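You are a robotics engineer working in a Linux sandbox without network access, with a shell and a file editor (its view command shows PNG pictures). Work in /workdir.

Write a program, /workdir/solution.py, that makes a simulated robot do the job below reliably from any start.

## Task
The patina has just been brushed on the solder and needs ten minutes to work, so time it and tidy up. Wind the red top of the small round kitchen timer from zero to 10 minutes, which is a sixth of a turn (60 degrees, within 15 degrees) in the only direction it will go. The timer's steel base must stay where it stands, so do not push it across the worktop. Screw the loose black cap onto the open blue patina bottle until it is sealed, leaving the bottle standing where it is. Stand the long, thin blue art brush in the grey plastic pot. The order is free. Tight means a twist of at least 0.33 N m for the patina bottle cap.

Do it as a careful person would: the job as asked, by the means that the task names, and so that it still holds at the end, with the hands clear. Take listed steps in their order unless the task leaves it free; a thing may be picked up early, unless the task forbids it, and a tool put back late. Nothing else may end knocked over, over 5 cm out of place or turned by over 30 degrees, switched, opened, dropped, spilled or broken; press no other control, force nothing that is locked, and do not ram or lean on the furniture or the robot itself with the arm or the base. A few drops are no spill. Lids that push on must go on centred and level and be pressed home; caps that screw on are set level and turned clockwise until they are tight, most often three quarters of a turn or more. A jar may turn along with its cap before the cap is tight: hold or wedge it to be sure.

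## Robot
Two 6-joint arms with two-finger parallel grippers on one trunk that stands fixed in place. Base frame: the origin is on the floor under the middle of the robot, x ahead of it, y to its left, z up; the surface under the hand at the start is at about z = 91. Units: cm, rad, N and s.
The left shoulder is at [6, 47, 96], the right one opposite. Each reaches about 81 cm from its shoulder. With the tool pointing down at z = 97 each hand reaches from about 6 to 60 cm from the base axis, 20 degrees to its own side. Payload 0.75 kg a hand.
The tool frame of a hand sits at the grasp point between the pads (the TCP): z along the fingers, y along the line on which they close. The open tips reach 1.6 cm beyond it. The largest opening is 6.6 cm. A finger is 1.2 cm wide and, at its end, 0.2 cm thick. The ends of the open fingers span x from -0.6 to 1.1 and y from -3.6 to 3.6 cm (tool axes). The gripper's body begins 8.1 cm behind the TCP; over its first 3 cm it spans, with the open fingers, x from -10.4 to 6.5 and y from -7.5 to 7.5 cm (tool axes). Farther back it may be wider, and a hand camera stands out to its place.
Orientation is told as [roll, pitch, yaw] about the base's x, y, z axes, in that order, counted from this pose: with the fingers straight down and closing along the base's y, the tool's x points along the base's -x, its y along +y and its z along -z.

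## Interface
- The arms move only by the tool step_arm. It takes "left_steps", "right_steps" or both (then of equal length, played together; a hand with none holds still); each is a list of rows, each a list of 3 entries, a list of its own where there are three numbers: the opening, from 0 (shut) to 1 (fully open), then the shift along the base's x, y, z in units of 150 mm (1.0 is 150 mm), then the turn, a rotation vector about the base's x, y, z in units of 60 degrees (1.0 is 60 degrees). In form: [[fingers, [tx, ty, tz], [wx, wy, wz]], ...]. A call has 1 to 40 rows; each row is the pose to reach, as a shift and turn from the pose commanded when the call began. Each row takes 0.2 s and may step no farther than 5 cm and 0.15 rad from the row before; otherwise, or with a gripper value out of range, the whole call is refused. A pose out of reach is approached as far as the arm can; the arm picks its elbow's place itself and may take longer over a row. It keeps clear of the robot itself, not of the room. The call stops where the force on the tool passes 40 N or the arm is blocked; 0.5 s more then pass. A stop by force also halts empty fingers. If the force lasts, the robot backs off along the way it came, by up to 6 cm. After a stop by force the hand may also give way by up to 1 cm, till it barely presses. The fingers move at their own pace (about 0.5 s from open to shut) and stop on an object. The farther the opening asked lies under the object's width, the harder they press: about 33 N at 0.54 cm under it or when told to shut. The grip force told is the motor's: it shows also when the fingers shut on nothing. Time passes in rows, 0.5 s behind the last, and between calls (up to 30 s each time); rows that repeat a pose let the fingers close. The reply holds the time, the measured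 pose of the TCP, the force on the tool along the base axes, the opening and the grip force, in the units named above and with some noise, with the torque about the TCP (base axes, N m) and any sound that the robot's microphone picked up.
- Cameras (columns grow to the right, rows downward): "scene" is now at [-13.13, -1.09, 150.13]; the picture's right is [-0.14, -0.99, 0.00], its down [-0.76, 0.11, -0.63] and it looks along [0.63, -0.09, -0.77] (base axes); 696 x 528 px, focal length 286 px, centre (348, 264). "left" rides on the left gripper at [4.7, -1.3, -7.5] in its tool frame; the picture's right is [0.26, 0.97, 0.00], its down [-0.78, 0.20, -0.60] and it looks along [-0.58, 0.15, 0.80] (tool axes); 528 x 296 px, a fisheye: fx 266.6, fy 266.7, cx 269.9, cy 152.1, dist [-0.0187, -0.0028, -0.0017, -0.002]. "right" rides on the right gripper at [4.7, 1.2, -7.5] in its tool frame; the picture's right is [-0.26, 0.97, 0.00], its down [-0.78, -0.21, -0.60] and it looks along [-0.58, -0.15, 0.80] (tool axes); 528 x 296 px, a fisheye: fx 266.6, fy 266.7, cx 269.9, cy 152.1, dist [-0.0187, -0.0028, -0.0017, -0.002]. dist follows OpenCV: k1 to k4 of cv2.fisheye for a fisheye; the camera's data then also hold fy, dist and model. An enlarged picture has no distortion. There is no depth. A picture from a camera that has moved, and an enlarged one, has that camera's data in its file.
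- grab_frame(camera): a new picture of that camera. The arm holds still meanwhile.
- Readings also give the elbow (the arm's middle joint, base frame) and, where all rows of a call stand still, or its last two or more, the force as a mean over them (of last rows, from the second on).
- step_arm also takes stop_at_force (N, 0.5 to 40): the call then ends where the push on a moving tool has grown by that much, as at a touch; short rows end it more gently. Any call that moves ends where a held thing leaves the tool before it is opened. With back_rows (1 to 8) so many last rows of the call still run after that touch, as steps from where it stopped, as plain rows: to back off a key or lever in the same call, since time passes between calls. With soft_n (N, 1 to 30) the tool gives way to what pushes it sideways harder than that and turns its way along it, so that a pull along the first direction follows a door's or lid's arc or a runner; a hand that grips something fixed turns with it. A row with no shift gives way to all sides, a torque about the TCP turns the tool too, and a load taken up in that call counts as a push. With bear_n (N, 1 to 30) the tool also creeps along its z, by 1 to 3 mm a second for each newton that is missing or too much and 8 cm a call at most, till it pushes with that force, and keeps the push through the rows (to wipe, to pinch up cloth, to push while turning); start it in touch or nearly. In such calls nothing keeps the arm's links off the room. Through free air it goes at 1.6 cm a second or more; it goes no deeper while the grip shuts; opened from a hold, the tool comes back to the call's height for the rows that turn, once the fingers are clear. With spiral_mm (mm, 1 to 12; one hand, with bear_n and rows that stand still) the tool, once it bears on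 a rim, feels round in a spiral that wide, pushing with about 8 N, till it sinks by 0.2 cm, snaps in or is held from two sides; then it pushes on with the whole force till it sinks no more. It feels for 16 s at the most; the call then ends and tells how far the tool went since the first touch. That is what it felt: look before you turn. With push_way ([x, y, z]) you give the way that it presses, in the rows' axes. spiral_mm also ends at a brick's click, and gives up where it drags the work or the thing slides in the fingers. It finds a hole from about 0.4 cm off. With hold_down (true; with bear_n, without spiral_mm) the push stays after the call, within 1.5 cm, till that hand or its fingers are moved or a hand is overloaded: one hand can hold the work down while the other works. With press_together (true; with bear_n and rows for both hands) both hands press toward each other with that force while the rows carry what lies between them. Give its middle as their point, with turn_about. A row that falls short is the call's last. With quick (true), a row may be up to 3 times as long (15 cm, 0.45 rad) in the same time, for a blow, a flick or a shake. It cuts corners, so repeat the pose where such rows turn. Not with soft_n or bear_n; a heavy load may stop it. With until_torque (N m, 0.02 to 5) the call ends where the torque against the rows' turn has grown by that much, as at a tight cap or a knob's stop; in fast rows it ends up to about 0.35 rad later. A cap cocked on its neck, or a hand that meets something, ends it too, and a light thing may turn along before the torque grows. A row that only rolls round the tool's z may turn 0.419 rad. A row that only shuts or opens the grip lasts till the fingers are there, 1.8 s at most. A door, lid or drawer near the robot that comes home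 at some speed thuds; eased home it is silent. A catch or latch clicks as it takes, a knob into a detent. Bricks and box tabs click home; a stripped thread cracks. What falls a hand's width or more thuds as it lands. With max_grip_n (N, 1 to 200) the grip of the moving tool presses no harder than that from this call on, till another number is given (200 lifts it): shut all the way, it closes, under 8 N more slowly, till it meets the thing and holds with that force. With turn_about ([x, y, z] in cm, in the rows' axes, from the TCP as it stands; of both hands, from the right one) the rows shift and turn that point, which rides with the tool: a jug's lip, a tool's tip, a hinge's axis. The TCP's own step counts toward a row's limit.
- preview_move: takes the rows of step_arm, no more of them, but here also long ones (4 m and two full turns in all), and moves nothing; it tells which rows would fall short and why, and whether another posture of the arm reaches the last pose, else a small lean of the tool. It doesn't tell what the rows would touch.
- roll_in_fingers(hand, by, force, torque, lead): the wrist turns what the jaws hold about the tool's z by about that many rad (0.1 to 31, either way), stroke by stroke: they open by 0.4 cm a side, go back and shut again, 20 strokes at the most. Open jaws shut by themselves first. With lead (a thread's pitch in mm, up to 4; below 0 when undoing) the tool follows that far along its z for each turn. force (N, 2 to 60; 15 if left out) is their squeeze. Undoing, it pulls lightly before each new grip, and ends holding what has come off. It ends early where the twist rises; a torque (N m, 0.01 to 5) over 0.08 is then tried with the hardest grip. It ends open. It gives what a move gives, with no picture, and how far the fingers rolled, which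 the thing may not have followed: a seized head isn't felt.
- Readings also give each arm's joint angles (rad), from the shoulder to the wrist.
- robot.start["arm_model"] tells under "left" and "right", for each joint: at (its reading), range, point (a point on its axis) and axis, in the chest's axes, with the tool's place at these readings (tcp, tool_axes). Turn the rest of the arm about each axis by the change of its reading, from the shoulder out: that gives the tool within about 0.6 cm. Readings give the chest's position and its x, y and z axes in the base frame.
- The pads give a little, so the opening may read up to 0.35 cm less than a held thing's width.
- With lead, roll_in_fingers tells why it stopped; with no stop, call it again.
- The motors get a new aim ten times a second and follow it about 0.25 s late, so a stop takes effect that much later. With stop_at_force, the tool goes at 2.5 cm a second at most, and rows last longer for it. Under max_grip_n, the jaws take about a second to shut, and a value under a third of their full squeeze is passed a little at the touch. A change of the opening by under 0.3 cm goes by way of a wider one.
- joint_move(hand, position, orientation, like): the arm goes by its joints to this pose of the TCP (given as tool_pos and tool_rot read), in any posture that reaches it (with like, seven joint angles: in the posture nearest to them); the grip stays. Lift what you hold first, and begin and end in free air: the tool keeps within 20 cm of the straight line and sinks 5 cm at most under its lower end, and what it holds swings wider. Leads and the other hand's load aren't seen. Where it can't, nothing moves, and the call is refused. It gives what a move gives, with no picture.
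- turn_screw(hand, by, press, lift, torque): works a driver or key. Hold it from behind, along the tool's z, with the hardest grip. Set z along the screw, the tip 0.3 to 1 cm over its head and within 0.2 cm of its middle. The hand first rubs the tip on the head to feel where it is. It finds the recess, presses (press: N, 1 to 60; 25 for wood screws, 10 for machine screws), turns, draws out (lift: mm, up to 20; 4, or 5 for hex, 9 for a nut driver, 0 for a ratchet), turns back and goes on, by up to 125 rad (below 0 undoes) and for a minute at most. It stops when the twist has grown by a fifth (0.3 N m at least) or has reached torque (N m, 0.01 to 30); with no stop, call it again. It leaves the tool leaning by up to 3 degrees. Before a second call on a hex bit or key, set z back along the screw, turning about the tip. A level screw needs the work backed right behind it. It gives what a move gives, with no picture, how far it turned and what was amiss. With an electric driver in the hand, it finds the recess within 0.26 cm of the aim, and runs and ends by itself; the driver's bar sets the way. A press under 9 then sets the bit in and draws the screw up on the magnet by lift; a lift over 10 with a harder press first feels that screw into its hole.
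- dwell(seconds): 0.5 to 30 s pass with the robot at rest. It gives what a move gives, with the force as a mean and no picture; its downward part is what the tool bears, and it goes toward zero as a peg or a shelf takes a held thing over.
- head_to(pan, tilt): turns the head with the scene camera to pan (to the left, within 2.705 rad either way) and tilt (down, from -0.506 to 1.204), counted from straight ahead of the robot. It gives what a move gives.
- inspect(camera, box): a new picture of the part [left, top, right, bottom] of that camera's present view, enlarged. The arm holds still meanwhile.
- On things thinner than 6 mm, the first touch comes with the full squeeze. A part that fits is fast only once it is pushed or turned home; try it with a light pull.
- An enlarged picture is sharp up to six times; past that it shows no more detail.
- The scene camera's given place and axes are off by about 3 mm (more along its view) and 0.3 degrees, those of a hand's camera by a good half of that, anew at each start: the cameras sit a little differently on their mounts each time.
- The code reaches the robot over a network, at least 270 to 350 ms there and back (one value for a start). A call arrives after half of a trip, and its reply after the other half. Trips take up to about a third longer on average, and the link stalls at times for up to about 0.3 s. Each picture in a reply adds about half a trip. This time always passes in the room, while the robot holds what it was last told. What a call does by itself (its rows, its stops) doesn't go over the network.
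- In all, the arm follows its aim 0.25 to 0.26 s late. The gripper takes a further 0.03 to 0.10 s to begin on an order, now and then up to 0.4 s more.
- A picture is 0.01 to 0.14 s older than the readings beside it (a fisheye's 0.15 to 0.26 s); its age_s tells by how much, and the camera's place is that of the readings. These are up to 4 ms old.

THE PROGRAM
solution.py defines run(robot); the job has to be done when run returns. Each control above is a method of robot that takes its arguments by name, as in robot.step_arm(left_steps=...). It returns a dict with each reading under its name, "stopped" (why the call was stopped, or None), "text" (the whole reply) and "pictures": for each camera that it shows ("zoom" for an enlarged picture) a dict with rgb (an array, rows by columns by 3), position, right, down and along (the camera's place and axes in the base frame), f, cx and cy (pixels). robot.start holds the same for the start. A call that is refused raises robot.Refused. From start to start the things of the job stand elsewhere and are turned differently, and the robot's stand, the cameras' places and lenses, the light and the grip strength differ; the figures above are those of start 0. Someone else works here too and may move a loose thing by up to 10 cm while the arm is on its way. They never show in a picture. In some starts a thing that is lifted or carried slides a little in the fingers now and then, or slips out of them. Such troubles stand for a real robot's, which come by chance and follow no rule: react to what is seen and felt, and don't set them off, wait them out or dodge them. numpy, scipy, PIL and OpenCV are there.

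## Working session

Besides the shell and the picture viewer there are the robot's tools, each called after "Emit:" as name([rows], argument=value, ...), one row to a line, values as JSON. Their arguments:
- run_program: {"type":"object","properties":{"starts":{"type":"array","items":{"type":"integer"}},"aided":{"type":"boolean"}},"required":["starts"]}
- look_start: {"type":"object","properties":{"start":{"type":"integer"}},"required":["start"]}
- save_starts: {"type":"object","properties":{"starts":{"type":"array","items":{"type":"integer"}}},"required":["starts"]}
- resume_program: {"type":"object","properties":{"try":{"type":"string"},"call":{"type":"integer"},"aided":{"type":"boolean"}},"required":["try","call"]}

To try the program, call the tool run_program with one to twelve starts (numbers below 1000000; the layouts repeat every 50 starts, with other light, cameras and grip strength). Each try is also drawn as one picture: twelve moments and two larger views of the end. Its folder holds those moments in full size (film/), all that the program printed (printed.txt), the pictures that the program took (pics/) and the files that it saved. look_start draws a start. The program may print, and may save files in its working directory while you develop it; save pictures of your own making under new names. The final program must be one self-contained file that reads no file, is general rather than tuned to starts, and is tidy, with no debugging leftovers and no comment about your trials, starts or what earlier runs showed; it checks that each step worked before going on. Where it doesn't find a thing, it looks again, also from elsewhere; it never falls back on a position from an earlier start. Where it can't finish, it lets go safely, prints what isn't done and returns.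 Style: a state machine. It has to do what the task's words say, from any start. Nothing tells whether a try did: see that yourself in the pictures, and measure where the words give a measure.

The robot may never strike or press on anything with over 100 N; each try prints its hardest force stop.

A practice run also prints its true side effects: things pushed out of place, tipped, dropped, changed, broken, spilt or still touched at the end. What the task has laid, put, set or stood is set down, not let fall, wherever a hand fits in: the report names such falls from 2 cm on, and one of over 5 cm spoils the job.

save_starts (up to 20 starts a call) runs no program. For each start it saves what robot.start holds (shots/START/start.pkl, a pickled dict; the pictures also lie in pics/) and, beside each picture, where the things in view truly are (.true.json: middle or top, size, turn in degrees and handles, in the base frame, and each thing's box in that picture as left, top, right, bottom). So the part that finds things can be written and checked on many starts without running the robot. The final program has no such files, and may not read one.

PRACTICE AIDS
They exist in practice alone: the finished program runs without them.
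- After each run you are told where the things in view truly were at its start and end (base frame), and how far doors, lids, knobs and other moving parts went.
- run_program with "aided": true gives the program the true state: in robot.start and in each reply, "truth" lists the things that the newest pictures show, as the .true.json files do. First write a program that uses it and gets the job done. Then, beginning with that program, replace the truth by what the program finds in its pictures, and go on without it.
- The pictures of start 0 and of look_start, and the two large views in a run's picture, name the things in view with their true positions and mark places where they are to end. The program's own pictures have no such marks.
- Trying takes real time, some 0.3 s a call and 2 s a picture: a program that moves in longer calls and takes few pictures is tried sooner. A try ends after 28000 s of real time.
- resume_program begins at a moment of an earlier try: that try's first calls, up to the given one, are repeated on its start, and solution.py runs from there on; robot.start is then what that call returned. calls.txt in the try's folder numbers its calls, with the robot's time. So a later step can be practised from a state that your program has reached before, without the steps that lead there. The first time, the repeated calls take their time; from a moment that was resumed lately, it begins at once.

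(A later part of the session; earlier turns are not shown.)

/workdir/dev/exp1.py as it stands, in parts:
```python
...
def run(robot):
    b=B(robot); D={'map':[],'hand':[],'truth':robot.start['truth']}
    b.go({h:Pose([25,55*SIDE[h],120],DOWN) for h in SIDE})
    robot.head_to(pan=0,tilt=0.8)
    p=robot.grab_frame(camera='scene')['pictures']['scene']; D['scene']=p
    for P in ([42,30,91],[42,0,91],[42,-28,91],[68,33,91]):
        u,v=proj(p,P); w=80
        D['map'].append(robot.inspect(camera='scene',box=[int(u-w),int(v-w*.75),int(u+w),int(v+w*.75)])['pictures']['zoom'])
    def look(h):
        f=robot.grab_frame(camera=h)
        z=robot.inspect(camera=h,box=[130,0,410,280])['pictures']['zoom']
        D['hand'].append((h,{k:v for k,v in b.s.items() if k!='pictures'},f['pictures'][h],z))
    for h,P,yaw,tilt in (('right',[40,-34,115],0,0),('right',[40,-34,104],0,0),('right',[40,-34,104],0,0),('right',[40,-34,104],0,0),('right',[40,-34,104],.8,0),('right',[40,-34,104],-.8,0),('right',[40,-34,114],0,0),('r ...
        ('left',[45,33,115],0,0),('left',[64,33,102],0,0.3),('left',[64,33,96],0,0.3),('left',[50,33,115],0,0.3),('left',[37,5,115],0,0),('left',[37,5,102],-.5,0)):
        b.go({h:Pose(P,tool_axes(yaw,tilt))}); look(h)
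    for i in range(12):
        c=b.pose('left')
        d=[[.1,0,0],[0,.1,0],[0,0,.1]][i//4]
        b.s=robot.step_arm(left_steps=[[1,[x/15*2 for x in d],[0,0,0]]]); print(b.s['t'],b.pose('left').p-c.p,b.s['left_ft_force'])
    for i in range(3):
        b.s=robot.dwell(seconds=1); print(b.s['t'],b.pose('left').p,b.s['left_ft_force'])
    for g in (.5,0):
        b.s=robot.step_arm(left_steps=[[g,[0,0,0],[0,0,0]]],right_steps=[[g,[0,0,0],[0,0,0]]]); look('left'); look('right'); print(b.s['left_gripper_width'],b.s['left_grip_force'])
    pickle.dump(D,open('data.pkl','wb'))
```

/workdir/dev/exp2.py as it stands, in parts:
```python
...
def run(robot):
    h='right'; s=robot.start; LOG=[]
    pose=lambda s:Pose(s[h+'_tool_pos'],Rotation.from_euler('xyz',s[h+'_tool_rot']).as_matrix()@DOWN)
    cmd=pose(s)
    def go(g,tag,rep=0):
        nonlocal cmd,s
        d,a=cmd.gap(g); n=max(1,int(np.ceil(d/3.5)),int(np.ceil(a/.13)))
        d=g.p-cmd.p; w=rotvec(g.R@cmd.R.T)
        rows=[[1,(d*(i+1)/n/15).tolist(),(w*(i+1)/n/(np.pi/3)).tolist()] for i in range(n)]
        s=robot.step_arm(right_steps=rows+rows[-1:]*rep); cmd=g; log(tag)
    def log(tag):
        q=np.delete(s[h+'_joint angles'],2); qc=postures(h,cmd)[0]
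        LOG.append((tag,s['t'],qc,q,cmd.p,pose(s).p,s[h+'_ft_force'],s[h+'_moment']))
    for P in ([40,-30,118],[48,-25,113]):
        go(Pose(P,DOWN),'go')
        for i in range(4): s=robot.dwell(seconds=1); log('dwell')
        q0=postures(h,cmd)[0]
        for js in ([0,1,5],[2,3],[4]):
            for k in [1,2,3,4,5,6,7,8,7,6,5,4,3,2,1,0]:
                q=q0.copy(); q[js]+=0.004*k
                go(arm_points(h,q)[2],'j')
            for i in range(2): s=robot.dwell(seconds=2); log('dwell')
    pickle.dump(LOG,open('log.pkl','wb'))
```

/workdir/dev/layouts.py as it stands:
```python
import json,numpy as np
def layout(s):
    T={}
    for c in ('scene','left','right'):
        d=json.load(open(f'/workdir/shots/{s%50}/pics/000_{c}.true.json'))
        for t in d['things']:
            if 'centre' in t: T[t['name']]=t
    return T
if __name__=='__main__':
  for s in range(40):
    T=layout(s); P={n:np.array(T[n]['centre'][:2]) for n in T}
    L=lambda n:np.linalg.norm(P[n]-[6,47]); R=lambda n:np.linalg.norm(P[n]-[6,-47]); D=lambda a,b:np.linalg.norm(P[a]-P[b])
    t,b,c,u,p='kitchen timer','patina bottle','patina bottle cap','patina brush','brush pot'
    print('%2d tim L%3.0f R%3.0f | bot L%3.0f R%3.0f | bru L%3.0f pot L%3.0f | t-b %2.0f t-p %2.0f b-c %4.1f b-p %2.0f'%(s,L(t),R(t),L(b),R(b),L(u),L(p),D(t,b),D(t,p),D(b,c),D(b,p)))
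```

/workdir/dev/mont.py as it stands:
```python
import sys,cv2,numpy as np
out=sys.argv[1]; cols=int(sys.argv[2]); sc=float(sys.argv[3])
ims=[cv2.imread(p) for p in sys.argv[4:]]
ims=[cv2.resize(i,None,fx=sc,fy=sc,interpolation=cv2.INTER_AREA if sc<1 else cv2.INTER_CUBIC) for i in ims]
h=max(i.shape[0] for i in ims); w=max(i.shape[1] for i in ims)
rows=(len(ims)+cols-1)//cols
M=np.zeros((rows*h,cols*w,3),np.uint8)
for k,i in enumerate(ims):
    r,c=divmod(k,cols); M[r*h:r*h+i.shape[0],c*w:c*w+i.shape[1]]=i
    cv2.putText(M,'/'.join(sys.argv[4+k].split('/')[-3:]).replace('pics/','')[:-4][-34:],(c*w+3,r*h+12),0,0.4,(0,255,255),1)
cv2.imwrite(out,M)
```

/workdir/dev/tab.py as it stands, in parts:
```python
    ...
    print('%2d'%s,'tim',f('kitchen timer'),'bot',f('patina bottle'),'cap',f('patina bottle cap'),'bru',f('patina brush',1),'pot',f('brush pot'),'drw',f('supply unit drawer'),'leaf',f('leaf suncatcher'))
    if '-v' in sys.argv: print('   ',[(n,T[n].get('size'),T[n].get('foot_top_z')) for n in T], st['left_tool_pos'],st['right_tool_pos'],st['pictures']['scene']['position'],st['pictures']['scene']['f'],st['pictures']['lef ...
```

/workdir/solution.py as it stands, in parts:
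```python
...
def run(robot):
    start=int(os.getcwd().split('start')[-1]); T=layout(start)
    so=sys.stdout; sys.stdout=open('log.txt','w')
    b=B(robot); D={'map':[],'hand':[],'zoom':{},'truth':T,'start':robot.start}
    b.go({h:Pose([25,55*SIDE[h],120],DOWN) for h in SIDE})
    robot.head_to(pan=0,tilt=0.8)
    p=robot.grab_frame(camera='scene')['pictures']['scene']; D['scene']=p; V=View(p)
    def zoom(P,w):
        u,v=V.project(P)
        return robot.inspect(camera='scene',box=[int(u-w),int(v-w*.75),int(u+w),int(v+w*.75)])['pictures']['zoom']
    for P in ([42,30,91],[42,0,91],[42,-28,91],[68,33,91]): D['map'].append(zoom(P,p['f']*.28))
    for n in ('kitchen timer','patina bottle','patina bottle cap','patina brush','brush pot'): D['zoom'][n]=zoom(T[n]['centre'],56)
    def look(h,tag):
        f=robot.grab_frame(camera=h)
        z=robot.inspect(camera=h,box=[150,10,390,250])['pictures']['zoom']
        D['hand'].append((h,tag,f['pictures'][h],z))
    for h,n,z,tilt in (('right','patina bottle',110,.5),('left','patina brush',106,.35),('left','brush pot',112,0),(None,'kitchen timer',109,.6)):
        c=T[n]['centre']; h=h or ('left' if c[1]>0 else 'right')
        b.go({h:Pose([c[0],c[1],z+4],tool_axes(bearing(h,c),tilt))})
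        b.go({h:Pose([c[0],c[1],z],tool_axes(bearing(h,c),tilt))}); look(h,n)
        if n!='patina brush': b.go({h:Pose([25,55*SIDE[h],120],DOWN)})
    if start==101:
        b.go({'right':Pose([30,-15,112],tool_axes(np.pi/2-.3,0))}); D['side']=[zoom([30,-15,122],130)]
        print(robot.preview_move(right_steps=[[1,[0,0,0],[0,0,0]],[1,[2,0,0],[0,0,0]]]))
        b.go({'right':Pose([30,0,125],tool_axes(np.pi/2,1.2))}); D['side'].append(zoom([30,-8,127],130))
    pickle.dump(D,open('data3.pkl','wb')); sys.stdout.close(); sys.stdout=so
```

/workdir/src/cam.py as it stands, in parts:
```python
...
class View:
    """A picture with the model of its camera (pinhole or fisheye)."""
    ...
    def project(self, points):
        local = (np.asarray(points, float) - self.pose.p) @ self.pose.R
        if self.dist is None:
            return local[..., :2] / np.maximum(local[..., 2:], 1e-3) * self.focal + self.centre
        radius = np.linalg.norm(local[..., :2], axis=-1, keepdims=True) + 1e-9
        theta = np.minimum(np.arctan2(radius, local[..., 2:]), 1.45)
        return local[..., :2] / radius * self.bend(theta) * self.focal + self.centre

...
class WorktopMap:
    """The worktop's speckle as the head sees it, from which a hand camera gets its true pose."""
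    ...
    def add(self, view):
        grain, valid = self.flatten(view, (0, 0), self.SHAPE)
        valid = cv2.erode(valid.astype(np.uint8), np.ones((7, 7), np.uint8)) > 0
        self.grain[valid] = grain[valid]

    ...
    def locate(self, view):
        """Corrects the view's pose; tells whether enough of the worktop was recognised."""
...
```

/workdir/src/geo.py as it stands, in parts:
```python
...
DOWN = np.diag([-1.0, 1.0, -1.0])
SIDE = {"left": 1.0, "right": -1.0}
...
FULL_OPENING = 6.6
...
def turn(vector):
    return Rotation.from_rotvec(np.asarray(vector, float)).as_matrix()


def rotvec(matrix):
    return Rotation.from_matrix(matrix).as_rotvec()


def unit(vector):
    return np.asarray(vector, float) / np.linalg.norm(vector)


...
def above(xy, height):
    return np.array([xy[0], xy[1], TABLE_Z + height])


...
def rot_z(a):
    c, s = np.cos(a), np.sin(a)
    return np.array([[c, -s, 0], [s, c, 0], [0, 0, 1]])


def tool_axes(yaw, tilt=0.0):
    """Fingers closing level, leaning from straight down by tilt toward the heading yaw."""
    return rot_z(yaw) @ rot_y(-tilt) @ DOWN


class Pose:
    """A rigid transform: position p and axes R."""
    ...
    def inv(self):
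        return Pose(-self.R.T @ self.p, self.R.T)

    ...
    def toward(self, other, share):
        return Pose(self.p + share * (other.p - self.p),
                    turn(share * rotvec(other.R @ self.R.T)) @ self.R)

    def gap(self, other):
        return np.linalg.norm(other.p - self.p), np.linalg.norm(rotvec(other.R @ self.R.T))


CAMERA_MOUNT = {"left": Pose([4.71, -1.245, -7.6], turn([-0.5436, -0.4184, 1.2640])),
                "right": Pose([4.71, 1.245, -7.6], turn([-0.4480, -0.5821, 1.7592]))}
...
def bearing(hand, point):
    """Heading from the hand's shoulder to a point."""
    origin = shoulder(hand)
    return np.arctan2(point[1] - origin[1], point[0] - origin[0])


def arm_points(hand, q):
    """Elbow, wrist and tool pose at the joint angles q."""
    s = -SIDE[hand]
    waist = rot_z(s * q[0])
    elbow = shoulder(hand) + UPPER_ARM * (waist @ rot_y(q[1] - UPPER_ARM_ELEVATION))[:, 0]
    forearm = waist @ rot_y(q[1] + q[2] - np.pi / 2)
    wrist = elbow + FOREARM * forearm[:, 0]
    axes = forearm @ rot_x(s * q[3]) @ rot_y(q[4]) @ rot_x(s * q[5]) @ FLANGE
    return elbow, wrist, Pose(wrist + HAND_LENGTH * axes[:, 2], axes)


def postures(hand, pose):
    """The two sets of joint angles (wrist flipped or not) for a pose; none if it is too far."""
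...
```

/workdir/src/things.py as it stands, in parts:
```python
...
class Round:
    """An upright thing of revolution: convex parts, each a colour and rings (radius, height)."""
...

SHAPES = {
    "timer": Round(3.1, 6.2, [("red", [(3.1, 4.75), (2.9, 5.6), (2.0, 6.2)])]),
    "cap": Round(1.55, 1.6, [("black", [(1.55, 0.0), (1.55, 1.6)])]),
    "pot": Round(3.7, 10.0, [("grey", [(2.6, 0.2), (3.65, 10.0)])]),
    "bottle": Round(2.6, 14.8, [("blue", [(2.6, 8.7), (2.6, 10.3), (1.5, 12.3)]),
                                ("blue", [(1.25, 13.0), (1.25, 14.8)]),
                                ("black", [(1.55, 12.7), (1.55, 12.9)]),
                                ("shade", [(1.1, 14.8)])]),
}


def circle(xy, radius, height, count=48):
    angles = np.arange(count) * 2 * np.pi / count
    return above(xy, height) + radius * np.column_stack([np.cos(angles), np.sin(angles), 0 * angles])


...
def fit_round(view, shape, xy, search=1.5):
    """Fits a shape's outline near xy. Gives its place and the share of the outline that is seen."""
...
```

View /workdir/pics/m1.png

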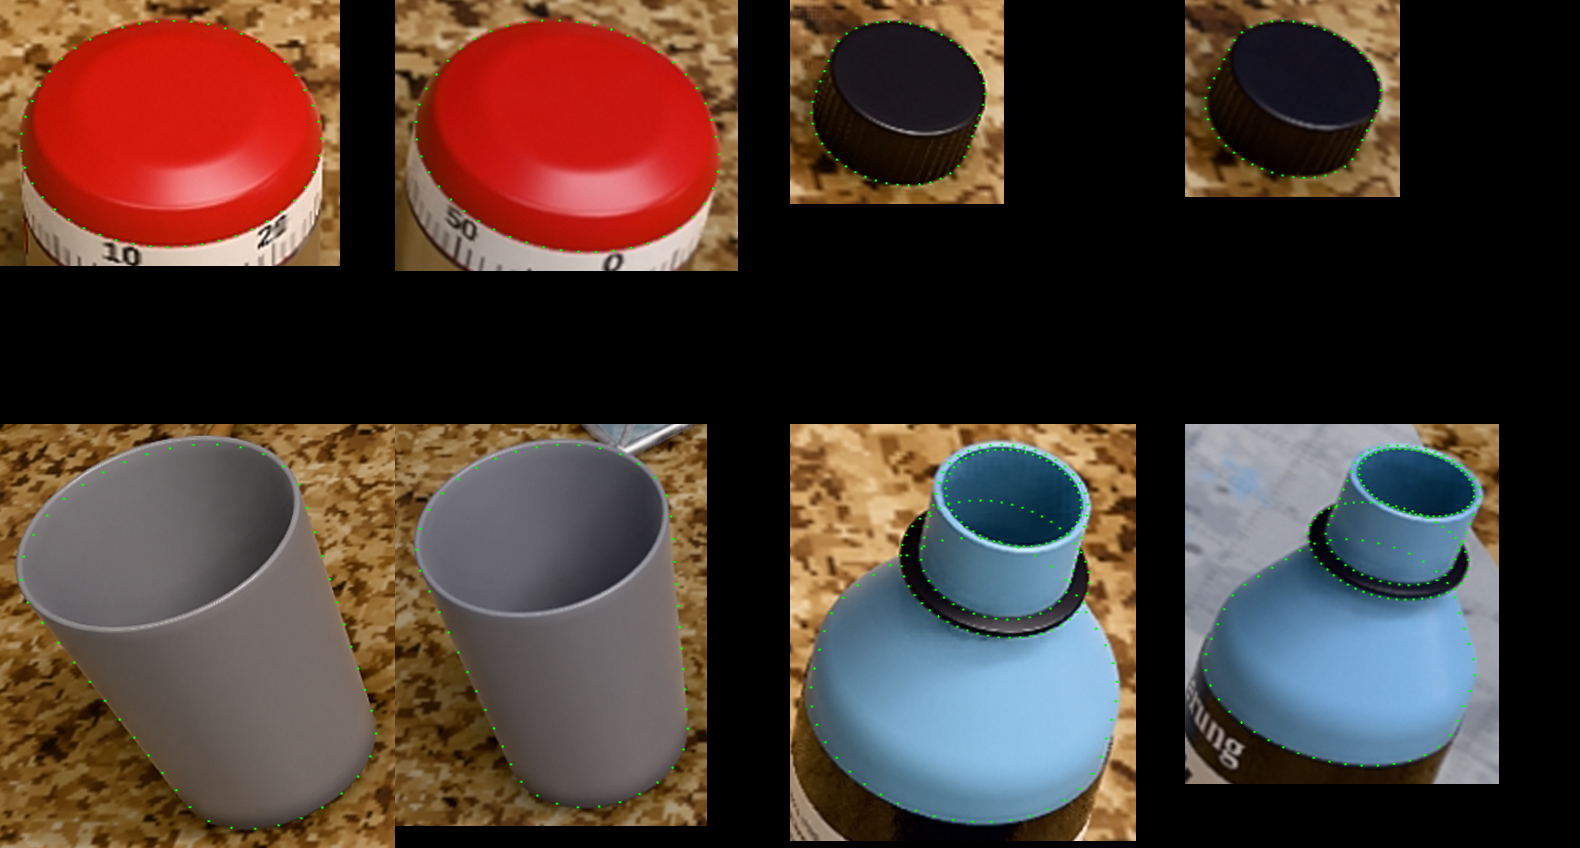

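```bash
cd /workdir; python3 - <<'E'
import re
s=open('src/things.py').read()
a=s.index('SHAPES = {'); b=s.index('def circle')
s=s[:a]+'''SHAPES = {
    "timer": Round(3.1, 6.2, [("red", [(3.1, 4.85), (2.86, 5.55), (1.9, 6.2)])]),
    "cap": Round(1.55, 1.6, [("black", [(1.55, 0.1), (1.52, 1.58)])]),
    "pot": Round(3.7, 10.0, [("grey", [(2.8, 0.2), (3.68, 9.9)])]),
    "bottle": Round(2.6, 14.8, [("blue", [(2.55, 9.55), (2.52, 10.6), (1.66, 12.1)]),
                                ("blue", [(1.23, 13.22), (1.22, 14.83)]),
                                ("black", [(1.5, 13.0), (1.55, 13.13)]),
                                ("shade", [(1.09, 14.83)])]),
}


'''+s[b:]
open('src/things.py','w').write(s)
E
cat > src/arm.py <<'E'
from things import *  # DEV

# ---------------------------------------------------------------- moving the arms

SHIFT_UNIT, TURN_UNIT = 15.0, np.pi / 3
STICTION = np.array([0.005, 0.015, 0.008, 0.005, 0.006, 0.005])


class Setback(Exception):
    """A step did not work out."""


class Rig:
    """The robot, its latest readings, and what the head sees."""

    def __init__(self, robot):
        self.robot = robot
        self.readings = robot.start
        self.worktop = WorktopMap()
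        self.overview = None
        self.arms = {hand: Arm(self, hand) for hand in SIDE}

    def call(self, name, **arguments):
        try:
            reply = getattr(self.robot, name)(**arguments)
        except self.robot.Refused as refusal:
            raise Setback(f"{name} was refused: {refusal}") from refusal
        if "left_tool_pos" in reply:
            self.readings = reply
        trace_call(self, name, arguments, reply)  # DEV
        return reply

    def picture(self, camera):
        return View(self.call("grab_frame", camera=camera)["pictures"][camera])

    def enlarge(self, camera, size, middle, half):
        half = np.minimum(half, size / 2)
        middle = np.clip(middle, half, size - half)
        box = [int(round(v)) for v in (*(middle - half), *(middle + half))]
        return View(self.call("inspect", camera=camera, box=box)["pictures"]["zoom"])

    def close_up(self, point, half_width=56.0):
        """An enlarged picture from the head, centred on a point."""
        view = self.overview
        return self.enlarge("scene", view.size, view.project(point), half_width * view.size / view.size[0])


class Arm:
    """One arm. Goals are true poses; the error of its readings is learnt from its camera."""

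    def __init__(self, rig, hand):
        self.rig, self.hand = rig, hand
        self.mount = CAMERA_MOUNT[hand]
        self.aim = self.read
        self.error = Pose(np.zeros(3), np.eye(3))
        self.opening = 1.0
        self.bias = np.zeros(6)

    def reading(self, name):
        return np.array(self.rig.readings[f"{self.hand}_{name}"], float)

    @property
    def read(self):
        axes = Rotation.from_euler("xyz", self.reading("tool_rot")).as_matrix() @ DOWN
        return Pose(self.reading("tool_pos"), axes)

    @property
    def joints(self):
        return np.delete(self.reading("joint angles"), 2)

    @property
    def width(self):
        return float(self.reading("gripper_width"))

    @property
    def pose(self):
        read = self.read
        return Pose(read.p + self.error.p, self.error.R @ read.R)

    def as_read(self, pose):
        return Pose(pose.p - self.error.p, self.error.R.T @ pose.R)

    def solve(self, pose, near=None):
        """Joint angles for a true pose, in the posture nearest to the present one."""
        near = self.joints if near is None else near
        options = postures(self.hand, self.as_read(pose))
        if not options:
            raise Setback(f"the {self.hand} hand cannot reach {np.round(pose.p, 1)}")
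        return min(options, key=lambda q: np.abs(q - near).sum())

    def rows(self, aims):
        rows = [[float(self.opening), ((aim.p - self.aim.p) / SHIFT_UNIT).tolist(),
                 (rotvec(aim.R @ self.aim.R.T) / TURN_UNIT).tolist()] for aim in aims]
        self.aim = aims[-1]
        return rows

    def send(self, aims, **options):
        """Plays commanded poses as rows; gives the reason if the robot stopped short."""
        aims = subdivide([self.aim] + list(aims), 4.5, 0.14)
        for first in range(0, len(aims), 21):
            rows = {f"{self.hand}_steps": self.rows(aims[first:first + 21])}
            stopped = self.rig.call("step_arm", **rows, **options)["stopped"]
            if stopped:
                self.aim = self.read
                return stopped
        return None

    def command(self, q):
        return arm_points(self.hand, q + self.bias)[2]

    def follow(self, path, hold=1, relax=True, **options):
        """Goes through joint angles, leading each joint by what its friction holds it back."""
        aims, last, lead = [], self.joints, np.zeros(6)
        for q in path:
            moving = np.abs(q - last) > 0.0012
            lead = np.where(moving, np.sign(q - last) * STICTION, lead)
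            last = np.where(moving, q, last)
            aims.append(self.command(q + lead))
        aims += aims[-1:] * hold + [self.command(path[-1])] * relax
        stopped = self.send(aims, **options)
        self.lead = lead
        return stopped

    def glide(self, goals, pace=3.0, swing=0.11, learn=True, **options):
        """Goes in straight lines through true poses, pace cm and swing rad a row."""
        path, q = [], self.joints
        for pose in subdivide([self.pose] + list(goals), pace, swing):
            q = self.solve(pose, q)
            path.append(q)
        stopped = self.follow(path, **options)
        trace("   glide", self.hand, (self.joints - q) * 1000, np.sign(self.lead).astype(int), self.pose.p - goals[-1].p)  # DEV
        if learn and not stopped:
            self.bias += np.where(self.lead != 0, np.clip(0.7 * (q - self.joints), -0.02, 0.02), 0)
        return stopped

    def look(self):
        """Takes a picture and learns from it where the hand truly is; None if it cannot tell."""
        view = self.rig.picture(self.hand)
        read = view.pose @ CAMERA_MOUNT[self.hand].inv()
        view.pose = Pose(read.p + self.error.p, self.error.R @ read.R) @ self.mount
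        view.located = self.rig.worktop.locate(view)
        if view.located:
            true = view.pose @ self.mount.inv()
            self.error = Pose(true.p - read.p, true.R @ read.R.T)
        trace("   look", self.hand, view.located, self.error.p, np.degrees(rotvec(self.error.R)), self.rig.worktop.info)  # DEV
        return view

    def settle(self, goal, tolerance=0.1, tries=4):
        for _ in range(tries):
            distance, angle = self.pose.gap(goal)
            if distance < tolerance and angle < 0.012:
                return True
            self.glide([goal], pace=1.0, hold=3)
        return self.pose.gap(goal)[0] < 2 * tolerance

    def grip(self, width, force=200):
        self.opening = float(np.clip(width / FULL_OPENING, 0, 1))
        self.send([self.aim] * 2, max_grip_n=force)


def subdivide(poses, pace, swing):
    """The poses after the first, with more between them so that no step is too long."""
    steps = []
    for a, b in zip(poses, poses[1:]):
        distance, angle = a.gap(b)
        count = max(1, int(np.ceil(max(distance / pace, angle / swing))))
        steps += [a.toward(b, (i + 1) / count) for i in range(count)]
    return steps

E
cat >> src/geo.py <<'E'
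from tracing import trace, trace_call  # DEV
E
cat > src/tracing.py <<'E'
import numpy as np, os, pickle
np.set_printoptions(precision=2,suppress=True,linewidth=250)
STATE={'n':0,'t':0,'f':None,'truth':None}
def trace(*a):
    if 'runs' not in os.getcwd(): return
    if STATE['f'] is None: STATE['f']=open('trace.txt','w',buffering=1)
    print('%3d %5.1f'%(STATE['n'],STATE['t']),*[round(float(x),3) if isinstance(x,(float,np.floating)) else x for x in a],file=STATE['f'])
KNOWN=('t:','left_','right_','chest','head pan','left joints','right joints','taken')
def trace_call(rig,name,args,reply):
    STATE['n']+=1; STATE['t']=reply.get('t',STATE['t'])
    if 'truth' in reply: STATE['truth']=reply['truth']
    extra=[l for l in reply['text'].split('\n') if not l.startswith(KNOWN) and 'times; it has' not in l]
    if extra or reply.get('stopped'): trace('  !',name,reply.get('stopped'),extra)
def truth(*names):
    out=[]
    for t in STATE['truth'] or []:
        if t['name'] in names and 'centre' in t: out.append((t['name'].split()[-1],t['centre'],t.get('yaw',t.get('now')),t.get('tilt')))
    return out
E
cat > dev/exp4.py <<'E'
import sys,pickle,os
sys.path[:0]=['/workdir/dev','/workdir/src']
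from arm import *
from tracing import truth
from layouts import layout
N={'timer':'kitchen timer','bottle':'patina bottle','cap':'patina bottle cap','pot':'brush pot'}
def setup(robot):
    start=int(os.getcwd().split('start')[-1]); T=layout(start)
    rig=Rig(robot); rig.worktop.info=None
    for h,a in rig.arms.items(): a.glide([Pose([25,55*SIDE[h],120],DOWN)])
    rig.call('head_to',pan=0,tilt=0.8); rig.overview=rig.picture('scene')
    for P in ([42,30,91],[42,0,91],[42,-28,91],[68,33,91]): rig.worktop.add(rig.close_up(P,rig.overview.focal[0]*.28))
    X={n:fit_round(rig.close_up(T[N[n]]['centre']),SHAPES[n],T[N[n]]['centre'])[0] for n in N}
    return rig,X
def run(robot):
    rig,X=setup(robot); a=rig.arms['right']; c=X['cap']; b=X['bottle']
    def st(tag):
        rig.close_up(a.pose.p); trace(tag,a.pose.p,np.degrees(rotvec(a.pose.R@DOWN.T)),'w',a.width,a.reading('grip_force'),a.reading('ft_force'),a.reading('moment'),truth('patina bottle','patina bottle cap'))
    R=tool_axes(np.arctan2(*(b-c)[::-1])-np.pi/2)
    a.glide([Pose(above(c,22),R)]); a.look()
    a.opening=.8
    a.glide([Pose(above(c,6),R)]); v=a.look(); trace('cap',c,fit_round(v,SHAPES['cap'],c))
    a.settle(Pose(above(c,4),R))
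    g=Pose(above(c,1.9),R); a.glide([g],pace=.7,hold=3); a.look(); a.settle(g); st('before')
    a.grip(0); st('gripped'); a.look()
    a.glide([Pose(above(c,21),R)],pace=2); a.look(); st('lifted')
    R=tool_axes(bearing('right',b)+2.4)
    a.glide([Pose(above(b,21),R)]); a.look()
    g=Pose(above(b,17.5),R); a.glide([g],pace=1,hold=3); a.look(); a.settle(g); st('over')
    rig.call('inspect',camera='right',box=[170,40,370,240])
    for z in (16.6,16.2,15.8,15.4,15.0):
        a.glide([Pose(above(b,z),R)],pace=.3,hold=3,learn=False); a.look(); st('down %.1f'%z)
    for k in range(10):
        a.send([Pose(a.aim.p,rot_z(-.5)@a.aim.R)]); st('turn %d'%k)
    a.look()
    for k in range(2):
        rig.call('roll_in_fingers',hand='right',by=8,force=40,torque=0.45,lead=3); st('roll')
E
cp dev/exp4.py solution.py
```

```text
(no output)
```

Emit:
run_program(starts=[1], aided=true)

```text
start 1: the program ran to its end; ended at 115 s after 77 calls; force stops 0; side effects: patina bottle/cap tipped; picture: runs/008_start1/film.png
truly, at the start (base frame, cm): timer dial middle [43.3, 1.8, 95.8], turned to 0.0 degrees (shut 0.0, open 355.0); patina bottle middle [30.4, -15.2, 98.4], turned 90.0 degrees; patina brush middle [56.1, 40.3, 91.5], turned 178.0 degrees; brush pot top [33.9, 34.5, 91.4], turned 90.0 degrees; kitchen timer middle [43.3, 1.8, 92.7], turned -168.0 degrees; brush pot middle [33.9, 34.5, 96.0], turned 90.0 degrees; patina bottle cap middle [37.0, -25.0, 91.8], turned -90.0 degrees; heart suncatcher middle [54.3, 17.0, 91.2], turned -82.0 degrees; leaf suncatcher middle [56.9, 28.4, 91.2], turned -96.0 degrees; supply unit drawer middle [46.4, 13.0, 78.8], slid to 0.0 (shut 0.0, open 47.5)
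truly, at the end (base frame, cm): timer dial middle [43.3, 1.8, 95.8], turned to 0.0 degrees (shut 0.0, open 355.0); patina bottle middle [29.5, -15.7, 98.4], turned -16.0 degrees; patina brush middle [56.1, 40.3, 91.5], turned 178.0 degrees; brush pot top [33.9, 34.5, 91.4], turned 90.0 degrees; kitchen timer middle [43.3, 1.8, 92.7], turned -168.0 degrees; patina bottle cap middle [42.1, -11.5, 91.8], turned -44.0 degrees; brush pot middle [33.9, 34.5, 96.0], turned 90.0 degrees; towel unit drawer middle [46.4, -27.0, 78.8], slid to 0.0 (shut 0.0, open 47.5); stained paper towel middle [63.5, -25.5, 91.1], its own corners [[49.3, -14.5, 91.0], [49.9, -37.2, 91.1], [77.7, -36.5, 91.2], [77.1, -13.8, 91.1]], 100% lying open; grinder switch middle [50.9, 74.4, 95.7], turned to -7.0 degrees (shut -7.0, open 7.0); supply unit drawer middle [46.4, 13.0, 78.8], slid to 0.0 (shut 0.0, open 47.5); heart suncatcher middle [54.3, 17.0, 91.2], turned -82.0 degrees
truly, parts that move: timer dial turns from 0 (shut) to 355 (open) degrees: 0 at the start, 0 to 0 on the way, 0 at the end; supply unit drawer slides from 0 (shut) to 475 (open) mm: 0 at the start, 0 to 0 on the way, 0 at the end; grinder switch turns from -7 (shut) to 7 (open) degrees: -7 at the start, -7 to -7 on the way, -7 at the end; towel unit drawer slides from 0 (shut) to 475 (open) mm: 0 at the start, 0 to 0 on the way, 0 at the end
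```

```bash
cd /workdir; cat $(ls -d runs/*/ | tail -1)trace.txt | cut -c1-330
```

```text
  1   3.7    glide left [-34.48  21.14 -27.58  21.    21.85 -23.48] [-1  1 -1  1  1 -1] [0.09 0.41 0.25]
  2   8.1    glide right [-37.48  28.14 -39.58  26.    33.85 -25.48] [-1  1 -1  1  1 -1] [ 0.12 -0.43  0.42]
 13  18.3    glide right [  3.71 -17.21  14.27   0.    -4.65   1.44] [ 1  1 -1 -1 -1 -1] [-0.36 -0.13  0.29]
 14  18.3    look right True [-0.92 -0.03 -0.35] [ 1.51  2.38 -0.76] (270, 224, 0.0011)
 15  21.6    glide right [  5.39 -18.29  14.85   0.87  -6.88   0.14] [ 1  1  1 -1 -1  1] [-0.34 -0.01  0.23]
 16  21.6    look right True [-0.89  0.   -0.18] [ 1.43  2.61 -2.17] (280, 254, 0.0013)
 16  21.6 cap [ 35.93 -24.84] (array([ 35.98, -24.85]), 0.7916666666666666)
 17  24.7    glide right [-0.06 -2.63  6.89  1.27 -2.17 -7.78] [-1  1  1 -1 -1 -1] [-0.14 -0.14 -0.11]
 18  26.5    glide right [ 0.94 -2.63  3.89  1.27  2.83  0.22] [ 0  1 -1 -1  1  1] [-0.15 -0.07 -0.  ]
 19  28.4    glide right [-0.06  1.37 -0.11  1.27 -5.17  0.22] [ 0  1 -1 -1 -1  0] [ 0.05  0.08 -0.06]
 20  30.2    glide right [-0.06  1.37 -0.11 -3.73  2.83  0.22] [ 0 -1  0 -1  1  0] [-0.02 -0.13 -0.05]
 21  32.5    glide right [ 0.94 -4.77  5.45  2.69 -3.68  2.54] [ 0  1  1  1 -1  1] [-0.09  0.01  0.04]
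 22  32.5    look right True [-0.88 -0.05 -0.2 ] [ 1.29  2.44 -2.49] (318, 291, 0.0015)
 23  32.5 before [ 35.85 -24.88  92.92] [-0.01 -0.23 33.29] w 5.29 0.1 [ 0.2 -0.6 -1.5] [ 0.21 -0.2  -0.07] [('bottle', [30.4, -15.2, 98.4], 90.0, 0), ('cap', [37.0, -25.0, 91.8], -90.0, 0)]
 25  35.0 gripped [ 35.84 -24.86  92.93] [ 0.02 -0.34 33.28] w 2.95 24.7 [ 2.   1.1 -0.5] [-0.25  0.14  0.  ] [('bottle', [30.4, -15.2, 98.4], 90.0, 0), ('cap', [36.9, -24.9, 91.9], -90.0, 0)]
 26  35.0    look right True [-0.88 -0.05 -0.19] [ 1.3   2.47 -2.49] (210, 190, 0.0015)
 27  39.5    glide right [ -1.5   14.21 -16.73  -0.53   7.81  11.22] [-1  1 -1  1  1 -1] [ 0.29  0.11 -0.02]
 28  39.5    look right True [-0.96  0.   -0.4 ] [ 1.44  2.28 -0.93] (217, 178, 0.0012)
 29  39.5 lifted [ 36.14 -24.68 111.77] [-0.01 -0.06 34.51] w 2.95 23.7 [-8.5 -8.1 -8.7] [ 0.11 -0.05  0.07] [('bottle', [30.4, -15.2, 98.4], 90.0, 0), ('cap', [37.3, -24.7, 111.0], -89.0, 1)]
 31  47.8    glide right [ 17.88  31.14 -40.5  -28.36  46.58  12.9 ] [ 1  1 -1 -1  1 -1] [-0.09  0.17 -0.04]
 32  47.8    look right True [-1.18 -0.35 -0.3 ] [ 0.7   2.32 -0.96] (198, 196, 0.0007)
 33  51.1    glide right [  4.81   9.27 -12.42 -11.06  16.15   8.7 ] [-1 -1  1  1 -1 -1] [-0.01  0.02 -0.01]
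 34  51.1    look right True [-1.19 -0.3  -0.29] [ 0.77  2.43 -1.27] (218, 217, 0.0007)
 35  53.8    glide right [-2.46  5.78 -5.76 -1.68 10.21 -4.81] [-1 -1  1  1 -1 -1] [ 0.03 -0.06 -0.06]
 36  53.8 over [ 29.48 -15.22 108.44] [  -0.52   -0.56 -168.7 ] w 2.88 24.9 [ 0.8 -0.3 -3.6] [ 0.33 -0.17  0.05] [('bottle', [30.4, -15.2, 98.4], 90.0, 0), ('cap', [30.1, -15.4, 107.5], 65.0, 2)]
 38  57.1    glide right [ 6.54 -1.34 -0.2  -1.82 -2.25  1.85] [ 1 -1  1  1 -1  1] [-0.17  0.18  0.03]
 39  57.1    look right True [-1.18 -0.31 -0.25] [ 0.77  2.51 -1.36] (233, 229, 0.0007)
 40  57.1 down 16.6 [ 29.29 -14.99 107.67] [  -0.01    0.1  -168.69] w 2.88 24.1 [ 2.1  4.  -0.6] [ 0.32 -0.17  0.02] [('bottle', [30.4, -15.2, 98.4], 90.0, 0), ('cap', [29.9, -15.1, 106.7], 65.0, 2)]
 41  60.5    glide right [ 3.61 -7.13 -3.98  1.13  0.21 -1.15] [-1  0  1  1 -1 -1] [-0.14  0.08  0.41]
 42  60.5    look right True [-1.17 -0.29 -0.3 ] [ 0.78  2.47 -1.36] (233, 231, 0.0007)
 43  60.5 down 16.2 [ 29.31 -15.06 107.56] [   0.57    0.77 -168.69] w 2.88 24.5 [0.5 0.8 0.8] [ 0.24 -0.23 -0.01] [('bottle', [30.4, -15.2, 98.4], 90.0, 0), ('cap', [29.9, -15.2, 106.6], 65.0, 2)]
 44  64.0    glide right [  2.75 -12.99  -6.04  -1.2    1.46   1.44] [-1  1  1  0 -1  1] [-0.12  0.03  0.72]
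 45  64.0    look right True [-1.17 -0.29 -0.29] [ 0.79  2.48 -1.37] (225, 224, 0.0006)
 46  64.0 down 15.8 [ 29.32 -15.13 107.53] [   0.96    1.06 -168.87] w 2.88 24.3 [3.3 4.7 7.8] [-0.2  -0.02 -0.02] [('bottle', [30.4, -15.2, 98.4], 90.0, 0), ('cap', [29.9, -15.3, 106.6], 65.0, 3)]
 47  67.9    glide right [  0.86 -25.03  -4.22   0.87  -3.24   0.1 ] [-1  1  1  1 -1  0] [-0.13 -0.07  1.12]
 48  67.9    look right True [-1.19 -0.28 -0.32] [ 0.79  2.48 -1.39] (237, 234, 0.0007)
 49  67.9 down 15.4 [ 29.3  -15.22 107.49] [   1.97    2.1  -168.94] w 2.88 24.5 [ 2.8  4.2 11.3] [ 0.19 -0.14  0.03] [('bottle', [30.4, -15.3, 98.4], 90.0, 0), ('cap', [30.0, -15.4, 106.5], 65.0, 4)]
 50  71.8    glide right [  4.29 -29.34 -10.31  -4.1   -1.93   0.31] [-1  1  1  0 -1 -1] [-0.18 -0.02  1.48]
 51  71.8    look right True [-1.22 -0.28 -0.31] [ 0.79  2.43 -1.38] (236, 232, 0.0007)
 52  71.8 down 15.0 [ 29.23 -15.18 107.49] [   2.53    2.31 -168.7 ] w 2.88 24.1 [ 7.4 12.2 23.6] [-0.45  0.18 -0.03] [('bottle', [30.4, -15.2, 98.4], 90.0, 0), ('cap', [29.9, -15.3, 106.5], 65.0, 4)]
 54  74.8 turn 0 [ 29.3  -15.56 107.52] [ -2.22  -0.67 162.82] w 2.88 23.6 [ -5.2 -12.6   1.8] [ 0.27 -0.1   0.09] [('bottle', [30.5, -15.7, 98.4], 73.0, 1), ('cap', [30.0, -15.5, 106.5], 36.0, 4)]
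 56  76.9 turn 1 [ 29.15 -15.39 107.48] [ -1.11   1.36 134.33] w 2.88 24.3 [-7.3 -9.8  3.3] [ 0.18 -0.15  0.09] [('bottle', [30.2, -15.5, 98.4], 48.0, 0), ('cap', [30.0, -15.2, 106.5], 8.0, 4)]
 58  79.1 turn 2 [ 29.06 -15.36 107.44] [ -0.71   3.   105.87] w 2.88 24.1 [ -9.6 -12.5   0.3] [ 0.19 -0.23  0.15] [('bottle', [30.0, -15.5, 98.4], 29.0, 0), ('cap', [30.0, -15.1, 106.5], -21.0, 5)]
 60  81.2 turn 3 [ 29.11 -15.42 107.4 ] [-0.16  4.11 77.05] w 2.88 24.3 [ -8.5 -11.7   0.8] [ 0.15 -0.24  0.11] [('bottle', [30.0, -15.5, 98.4], 8.0, 0), ('cap', [30.3, -15.1, 106.5], -49.0, 6)]
 62  83.4 turn 4 [ 29.17 -15.46 107.4 ] [ 0.37  4.79 48.45] w 2.88 23.5 [-6.1 -9.3  2. ] [ 0.05 -0.2   0.06] [('bottle', [29.9, -15.7, 98.4], -2.0, 0), ('cap', [30.5, -15.2, 106.5], -78.0, 7)]
 64  85.5 turn 5 [ 29.22 -15.36 107.36] [ 0.49  5.46 19.74] w 2.88 23.9 [-4.6 -5.4  5.9] [-0.11  0.01  0.04] [('bottle', [29.6, -15.6, 98.4], -11.0, 0), ('cap', [30.7, -15.3, 106.5], -106.0, 8)]
 66  87.8 turn 6 [ 29.43 -15.36 107.36] [ 1.21  5.54 -9.17] w 2.88 24.4 [ 8.9  9.8 22.1] [-0.39  0.28  0.11] [('bottle', [29.4, -15.5, 98.4], -12.0, 2), ('cap', [30.9, -15.4, 106.5], -135.0, 9)]
 68  89.9 turn 7 [ 29.35 -15.23 107.48] [  1.6    5.68 -37.9 ] w 2.88 24.0 [ 9.5  9.  21.8] [-0.45  0.36  0.08] [('bottle', [29.1, -15.1, 98.5], -12.0, 5), ('cap', [30.7, -15.4, 106.6], -164.0, 9)]
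 70  92.1 turn 8 [ 29.29 -15.18 107.54] [  1.99   5.58 -66.5 ] w 2.88 24.3 [10.   9.9 21.6] [-0.15  0.56  0.12] [('bottle', [29.0, -14.8, 98.6], -13.0, 7), ('cap', [30.5, -15.5, 106.6], 167.0, 9)]
 72  94.2 turn 9 [ 29.19 -15.12 107.57] [  2.48   5.26 -95.22] w 2.88 24.2 [10.  10.7 22.6] [-0.06  0.52  0.08] [('bottle', [29.0, -14.4, 98.6], -15.0, 10), ('cap', [30.2, -15.6, 106.3], 138.0, 7)]
 73  94.2    look right True [-0.97 -0.41 -0.17] [ 0.92  2.97 -1.12] (127, 122, 0.0008)
 74 111.1   ! roll_in_fingers the grip shut on nothing ['heard: thud', 'fingers rolled: 0.0', 'strokes: 0', 'stopped: the grip shut on nothing']
 75 111.1 roll [ 29.33 -15.43 107.49] [  -0.39    5.87 -119.4 ] w 0.0 18.3 [-3.2 -4.6 -4.1] [ 0.29 -0.13 -0.01] [('bottle', [29.5, -15.7, 98.4], -16.0, 0), ('cap', [42.1, -11.5, 91.8], -44.0, 180)]
 76 113.9   ! roll_in_fingers the jaws are shut, and hold nothing ['fingers rolled: 0.0', 'strokes: 0', 'stopped: the jaws are shut, and hold nothing']
 77 113.9 roll [ 29.34 -15.42 107.51] [  -0.39    5.87 -119.4 ] w 0.0 19.3 [-3.4 -3.8 -2.7] [ 0.28 -0.13 -0.03] [('bottle', [29.5, -15.7, 98.4], -16.0, 0), ('cap', [42.1, -11.5, 91.8], -44.0, 180)]
```

```bash
cd /workdir; P=runs/008_start1/pics; ls $P | grep png | sed -n 13,32p | tr '\n' ' '; F=($(ls $P/*.png)); python3 dev/mont.py pics/m1.png 3 0.9 ${F[17]} ${F[18]} ${F[24]} ${F[22]} ${F[23]} ${F[16]}
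```

```text
016_right.png 018_right.png 026_right.png 027_zoom.png 029_zoom.png 031_right.png 033_right.png 034_zoom.png 039_right.png 042_right.png 044_zoom.png 045_zoom.png 048_right.png 049_zoom.png 051_right.png 052_zoom.png 055_right.png 056_zoom.png 058_right.png 059_zoom.png 
```

View /workdir/pics/m1.png

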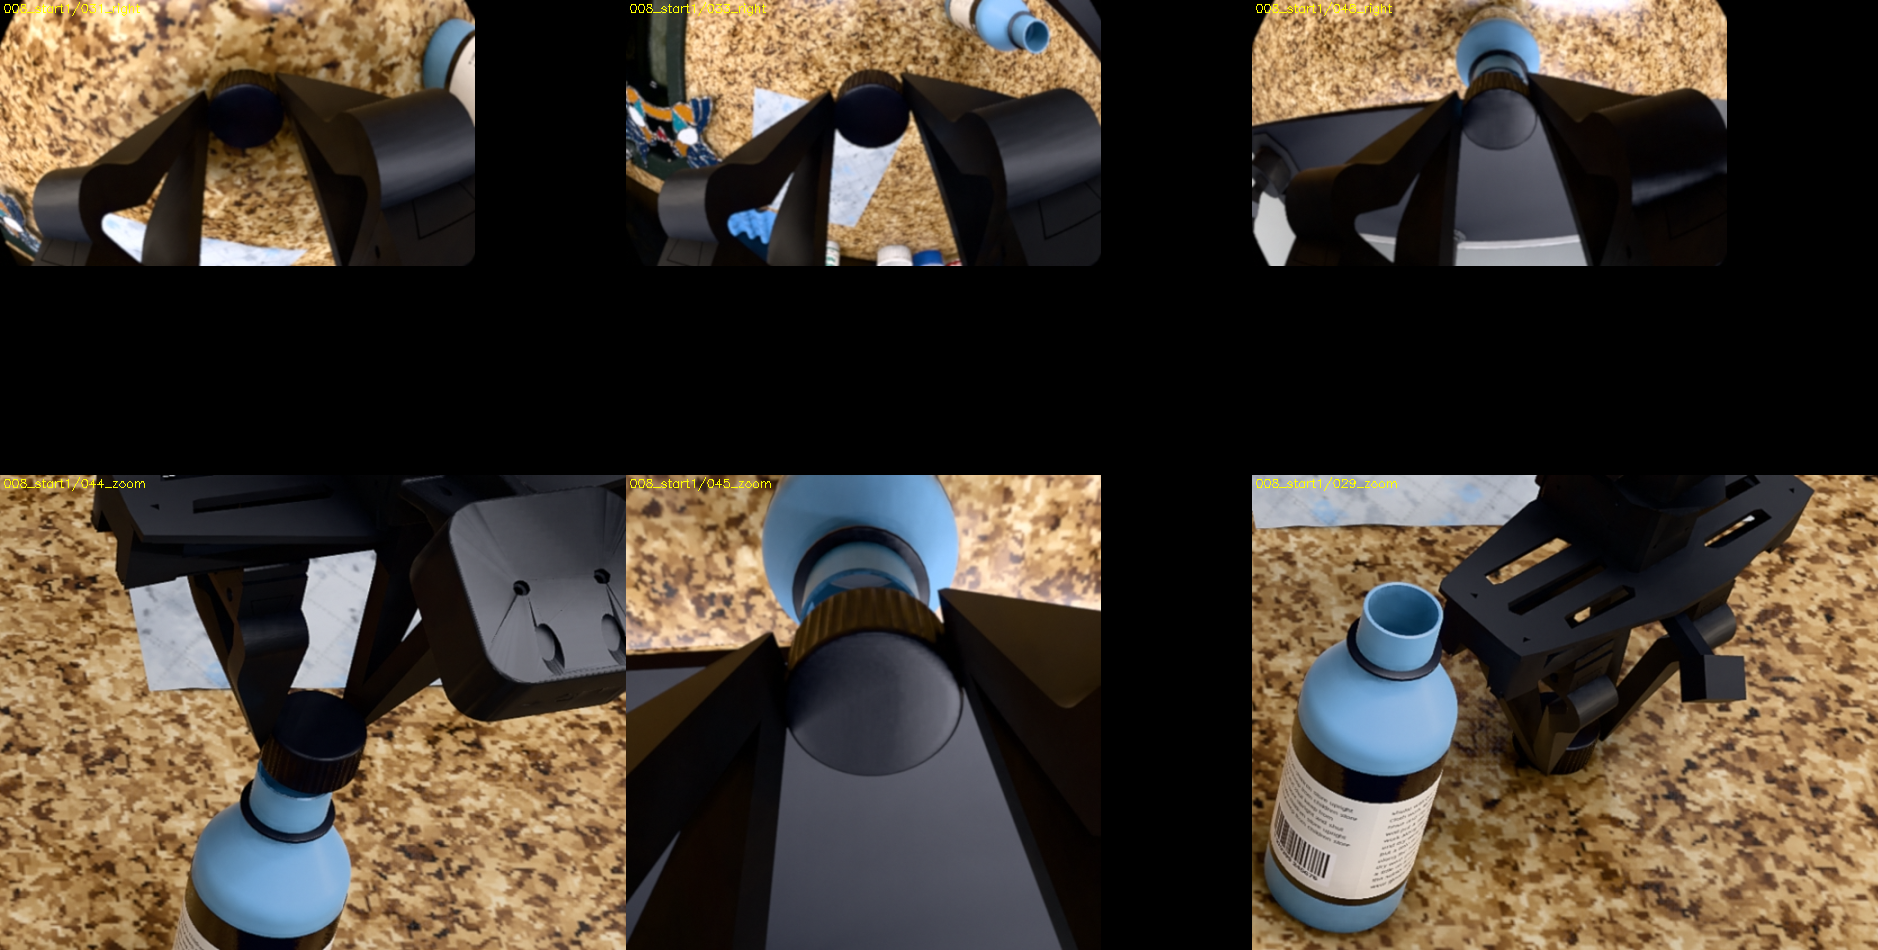

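```bash
cd /workdir; cat > dev/exp5.py <<'E'
import sys,pickle,os
sys.path[:0]=['/workdir/dev','/workdir/src']
from arm import *
def run(robot):
    rig=Rig(robot); a=rig.arms['right']; h='right'; LOG=[]; rng=np.random.default_rng(1)
    P=Pose([42,-42,116],DOWN)
    rig.call('joint_move',hand=h,position=P.p.tolist(),orientation=[0,0,0]); a.aim=P
    def log(tag): LOG.append((tag,rig.readings['t'],postures(h,a.aim)[0],a.joints,a.aim.p,a.read.p))
    log('jm')
    P=Pose([42,-42,108],DOWN)
    for k in range(130):
        L=rng.choice([.3,1,3,8]); pace=rng.choice([.25,1,3]); hold=rng.choice([0,4])
        d=unit(rng.normal(size=3)+(P.p-a.aim.p)/3)*L
        g=Pose(a.aim.p+d,turn(rng.normal(size=3)*.01*L-.3*rotvec(a.aim.R@DOWN.T)*(L>2))@a.aim.R)
        aims=subdivide([a.aim,g],pace,.1)
        a.send(aims+aims[-1:]*hold); log((L,pace,hold))
        if k%13==12:
            q=postures(h,a.aim)[0]
            a.send([arm_points(h,q+STICTION*m)[2] for m in (3,3,-2.6,-2.6,2.2,2.2,-1.9,-1.9,1.6,1.6,-1.4,-1.4,1.2,1.2,-1,-1,.8,.8,0)]); log('dither')
    pickle.dump(LOG,open('log.pkl','wb'))
E
cp dev/exp5.py solution.py
```

```text
(no output)
```

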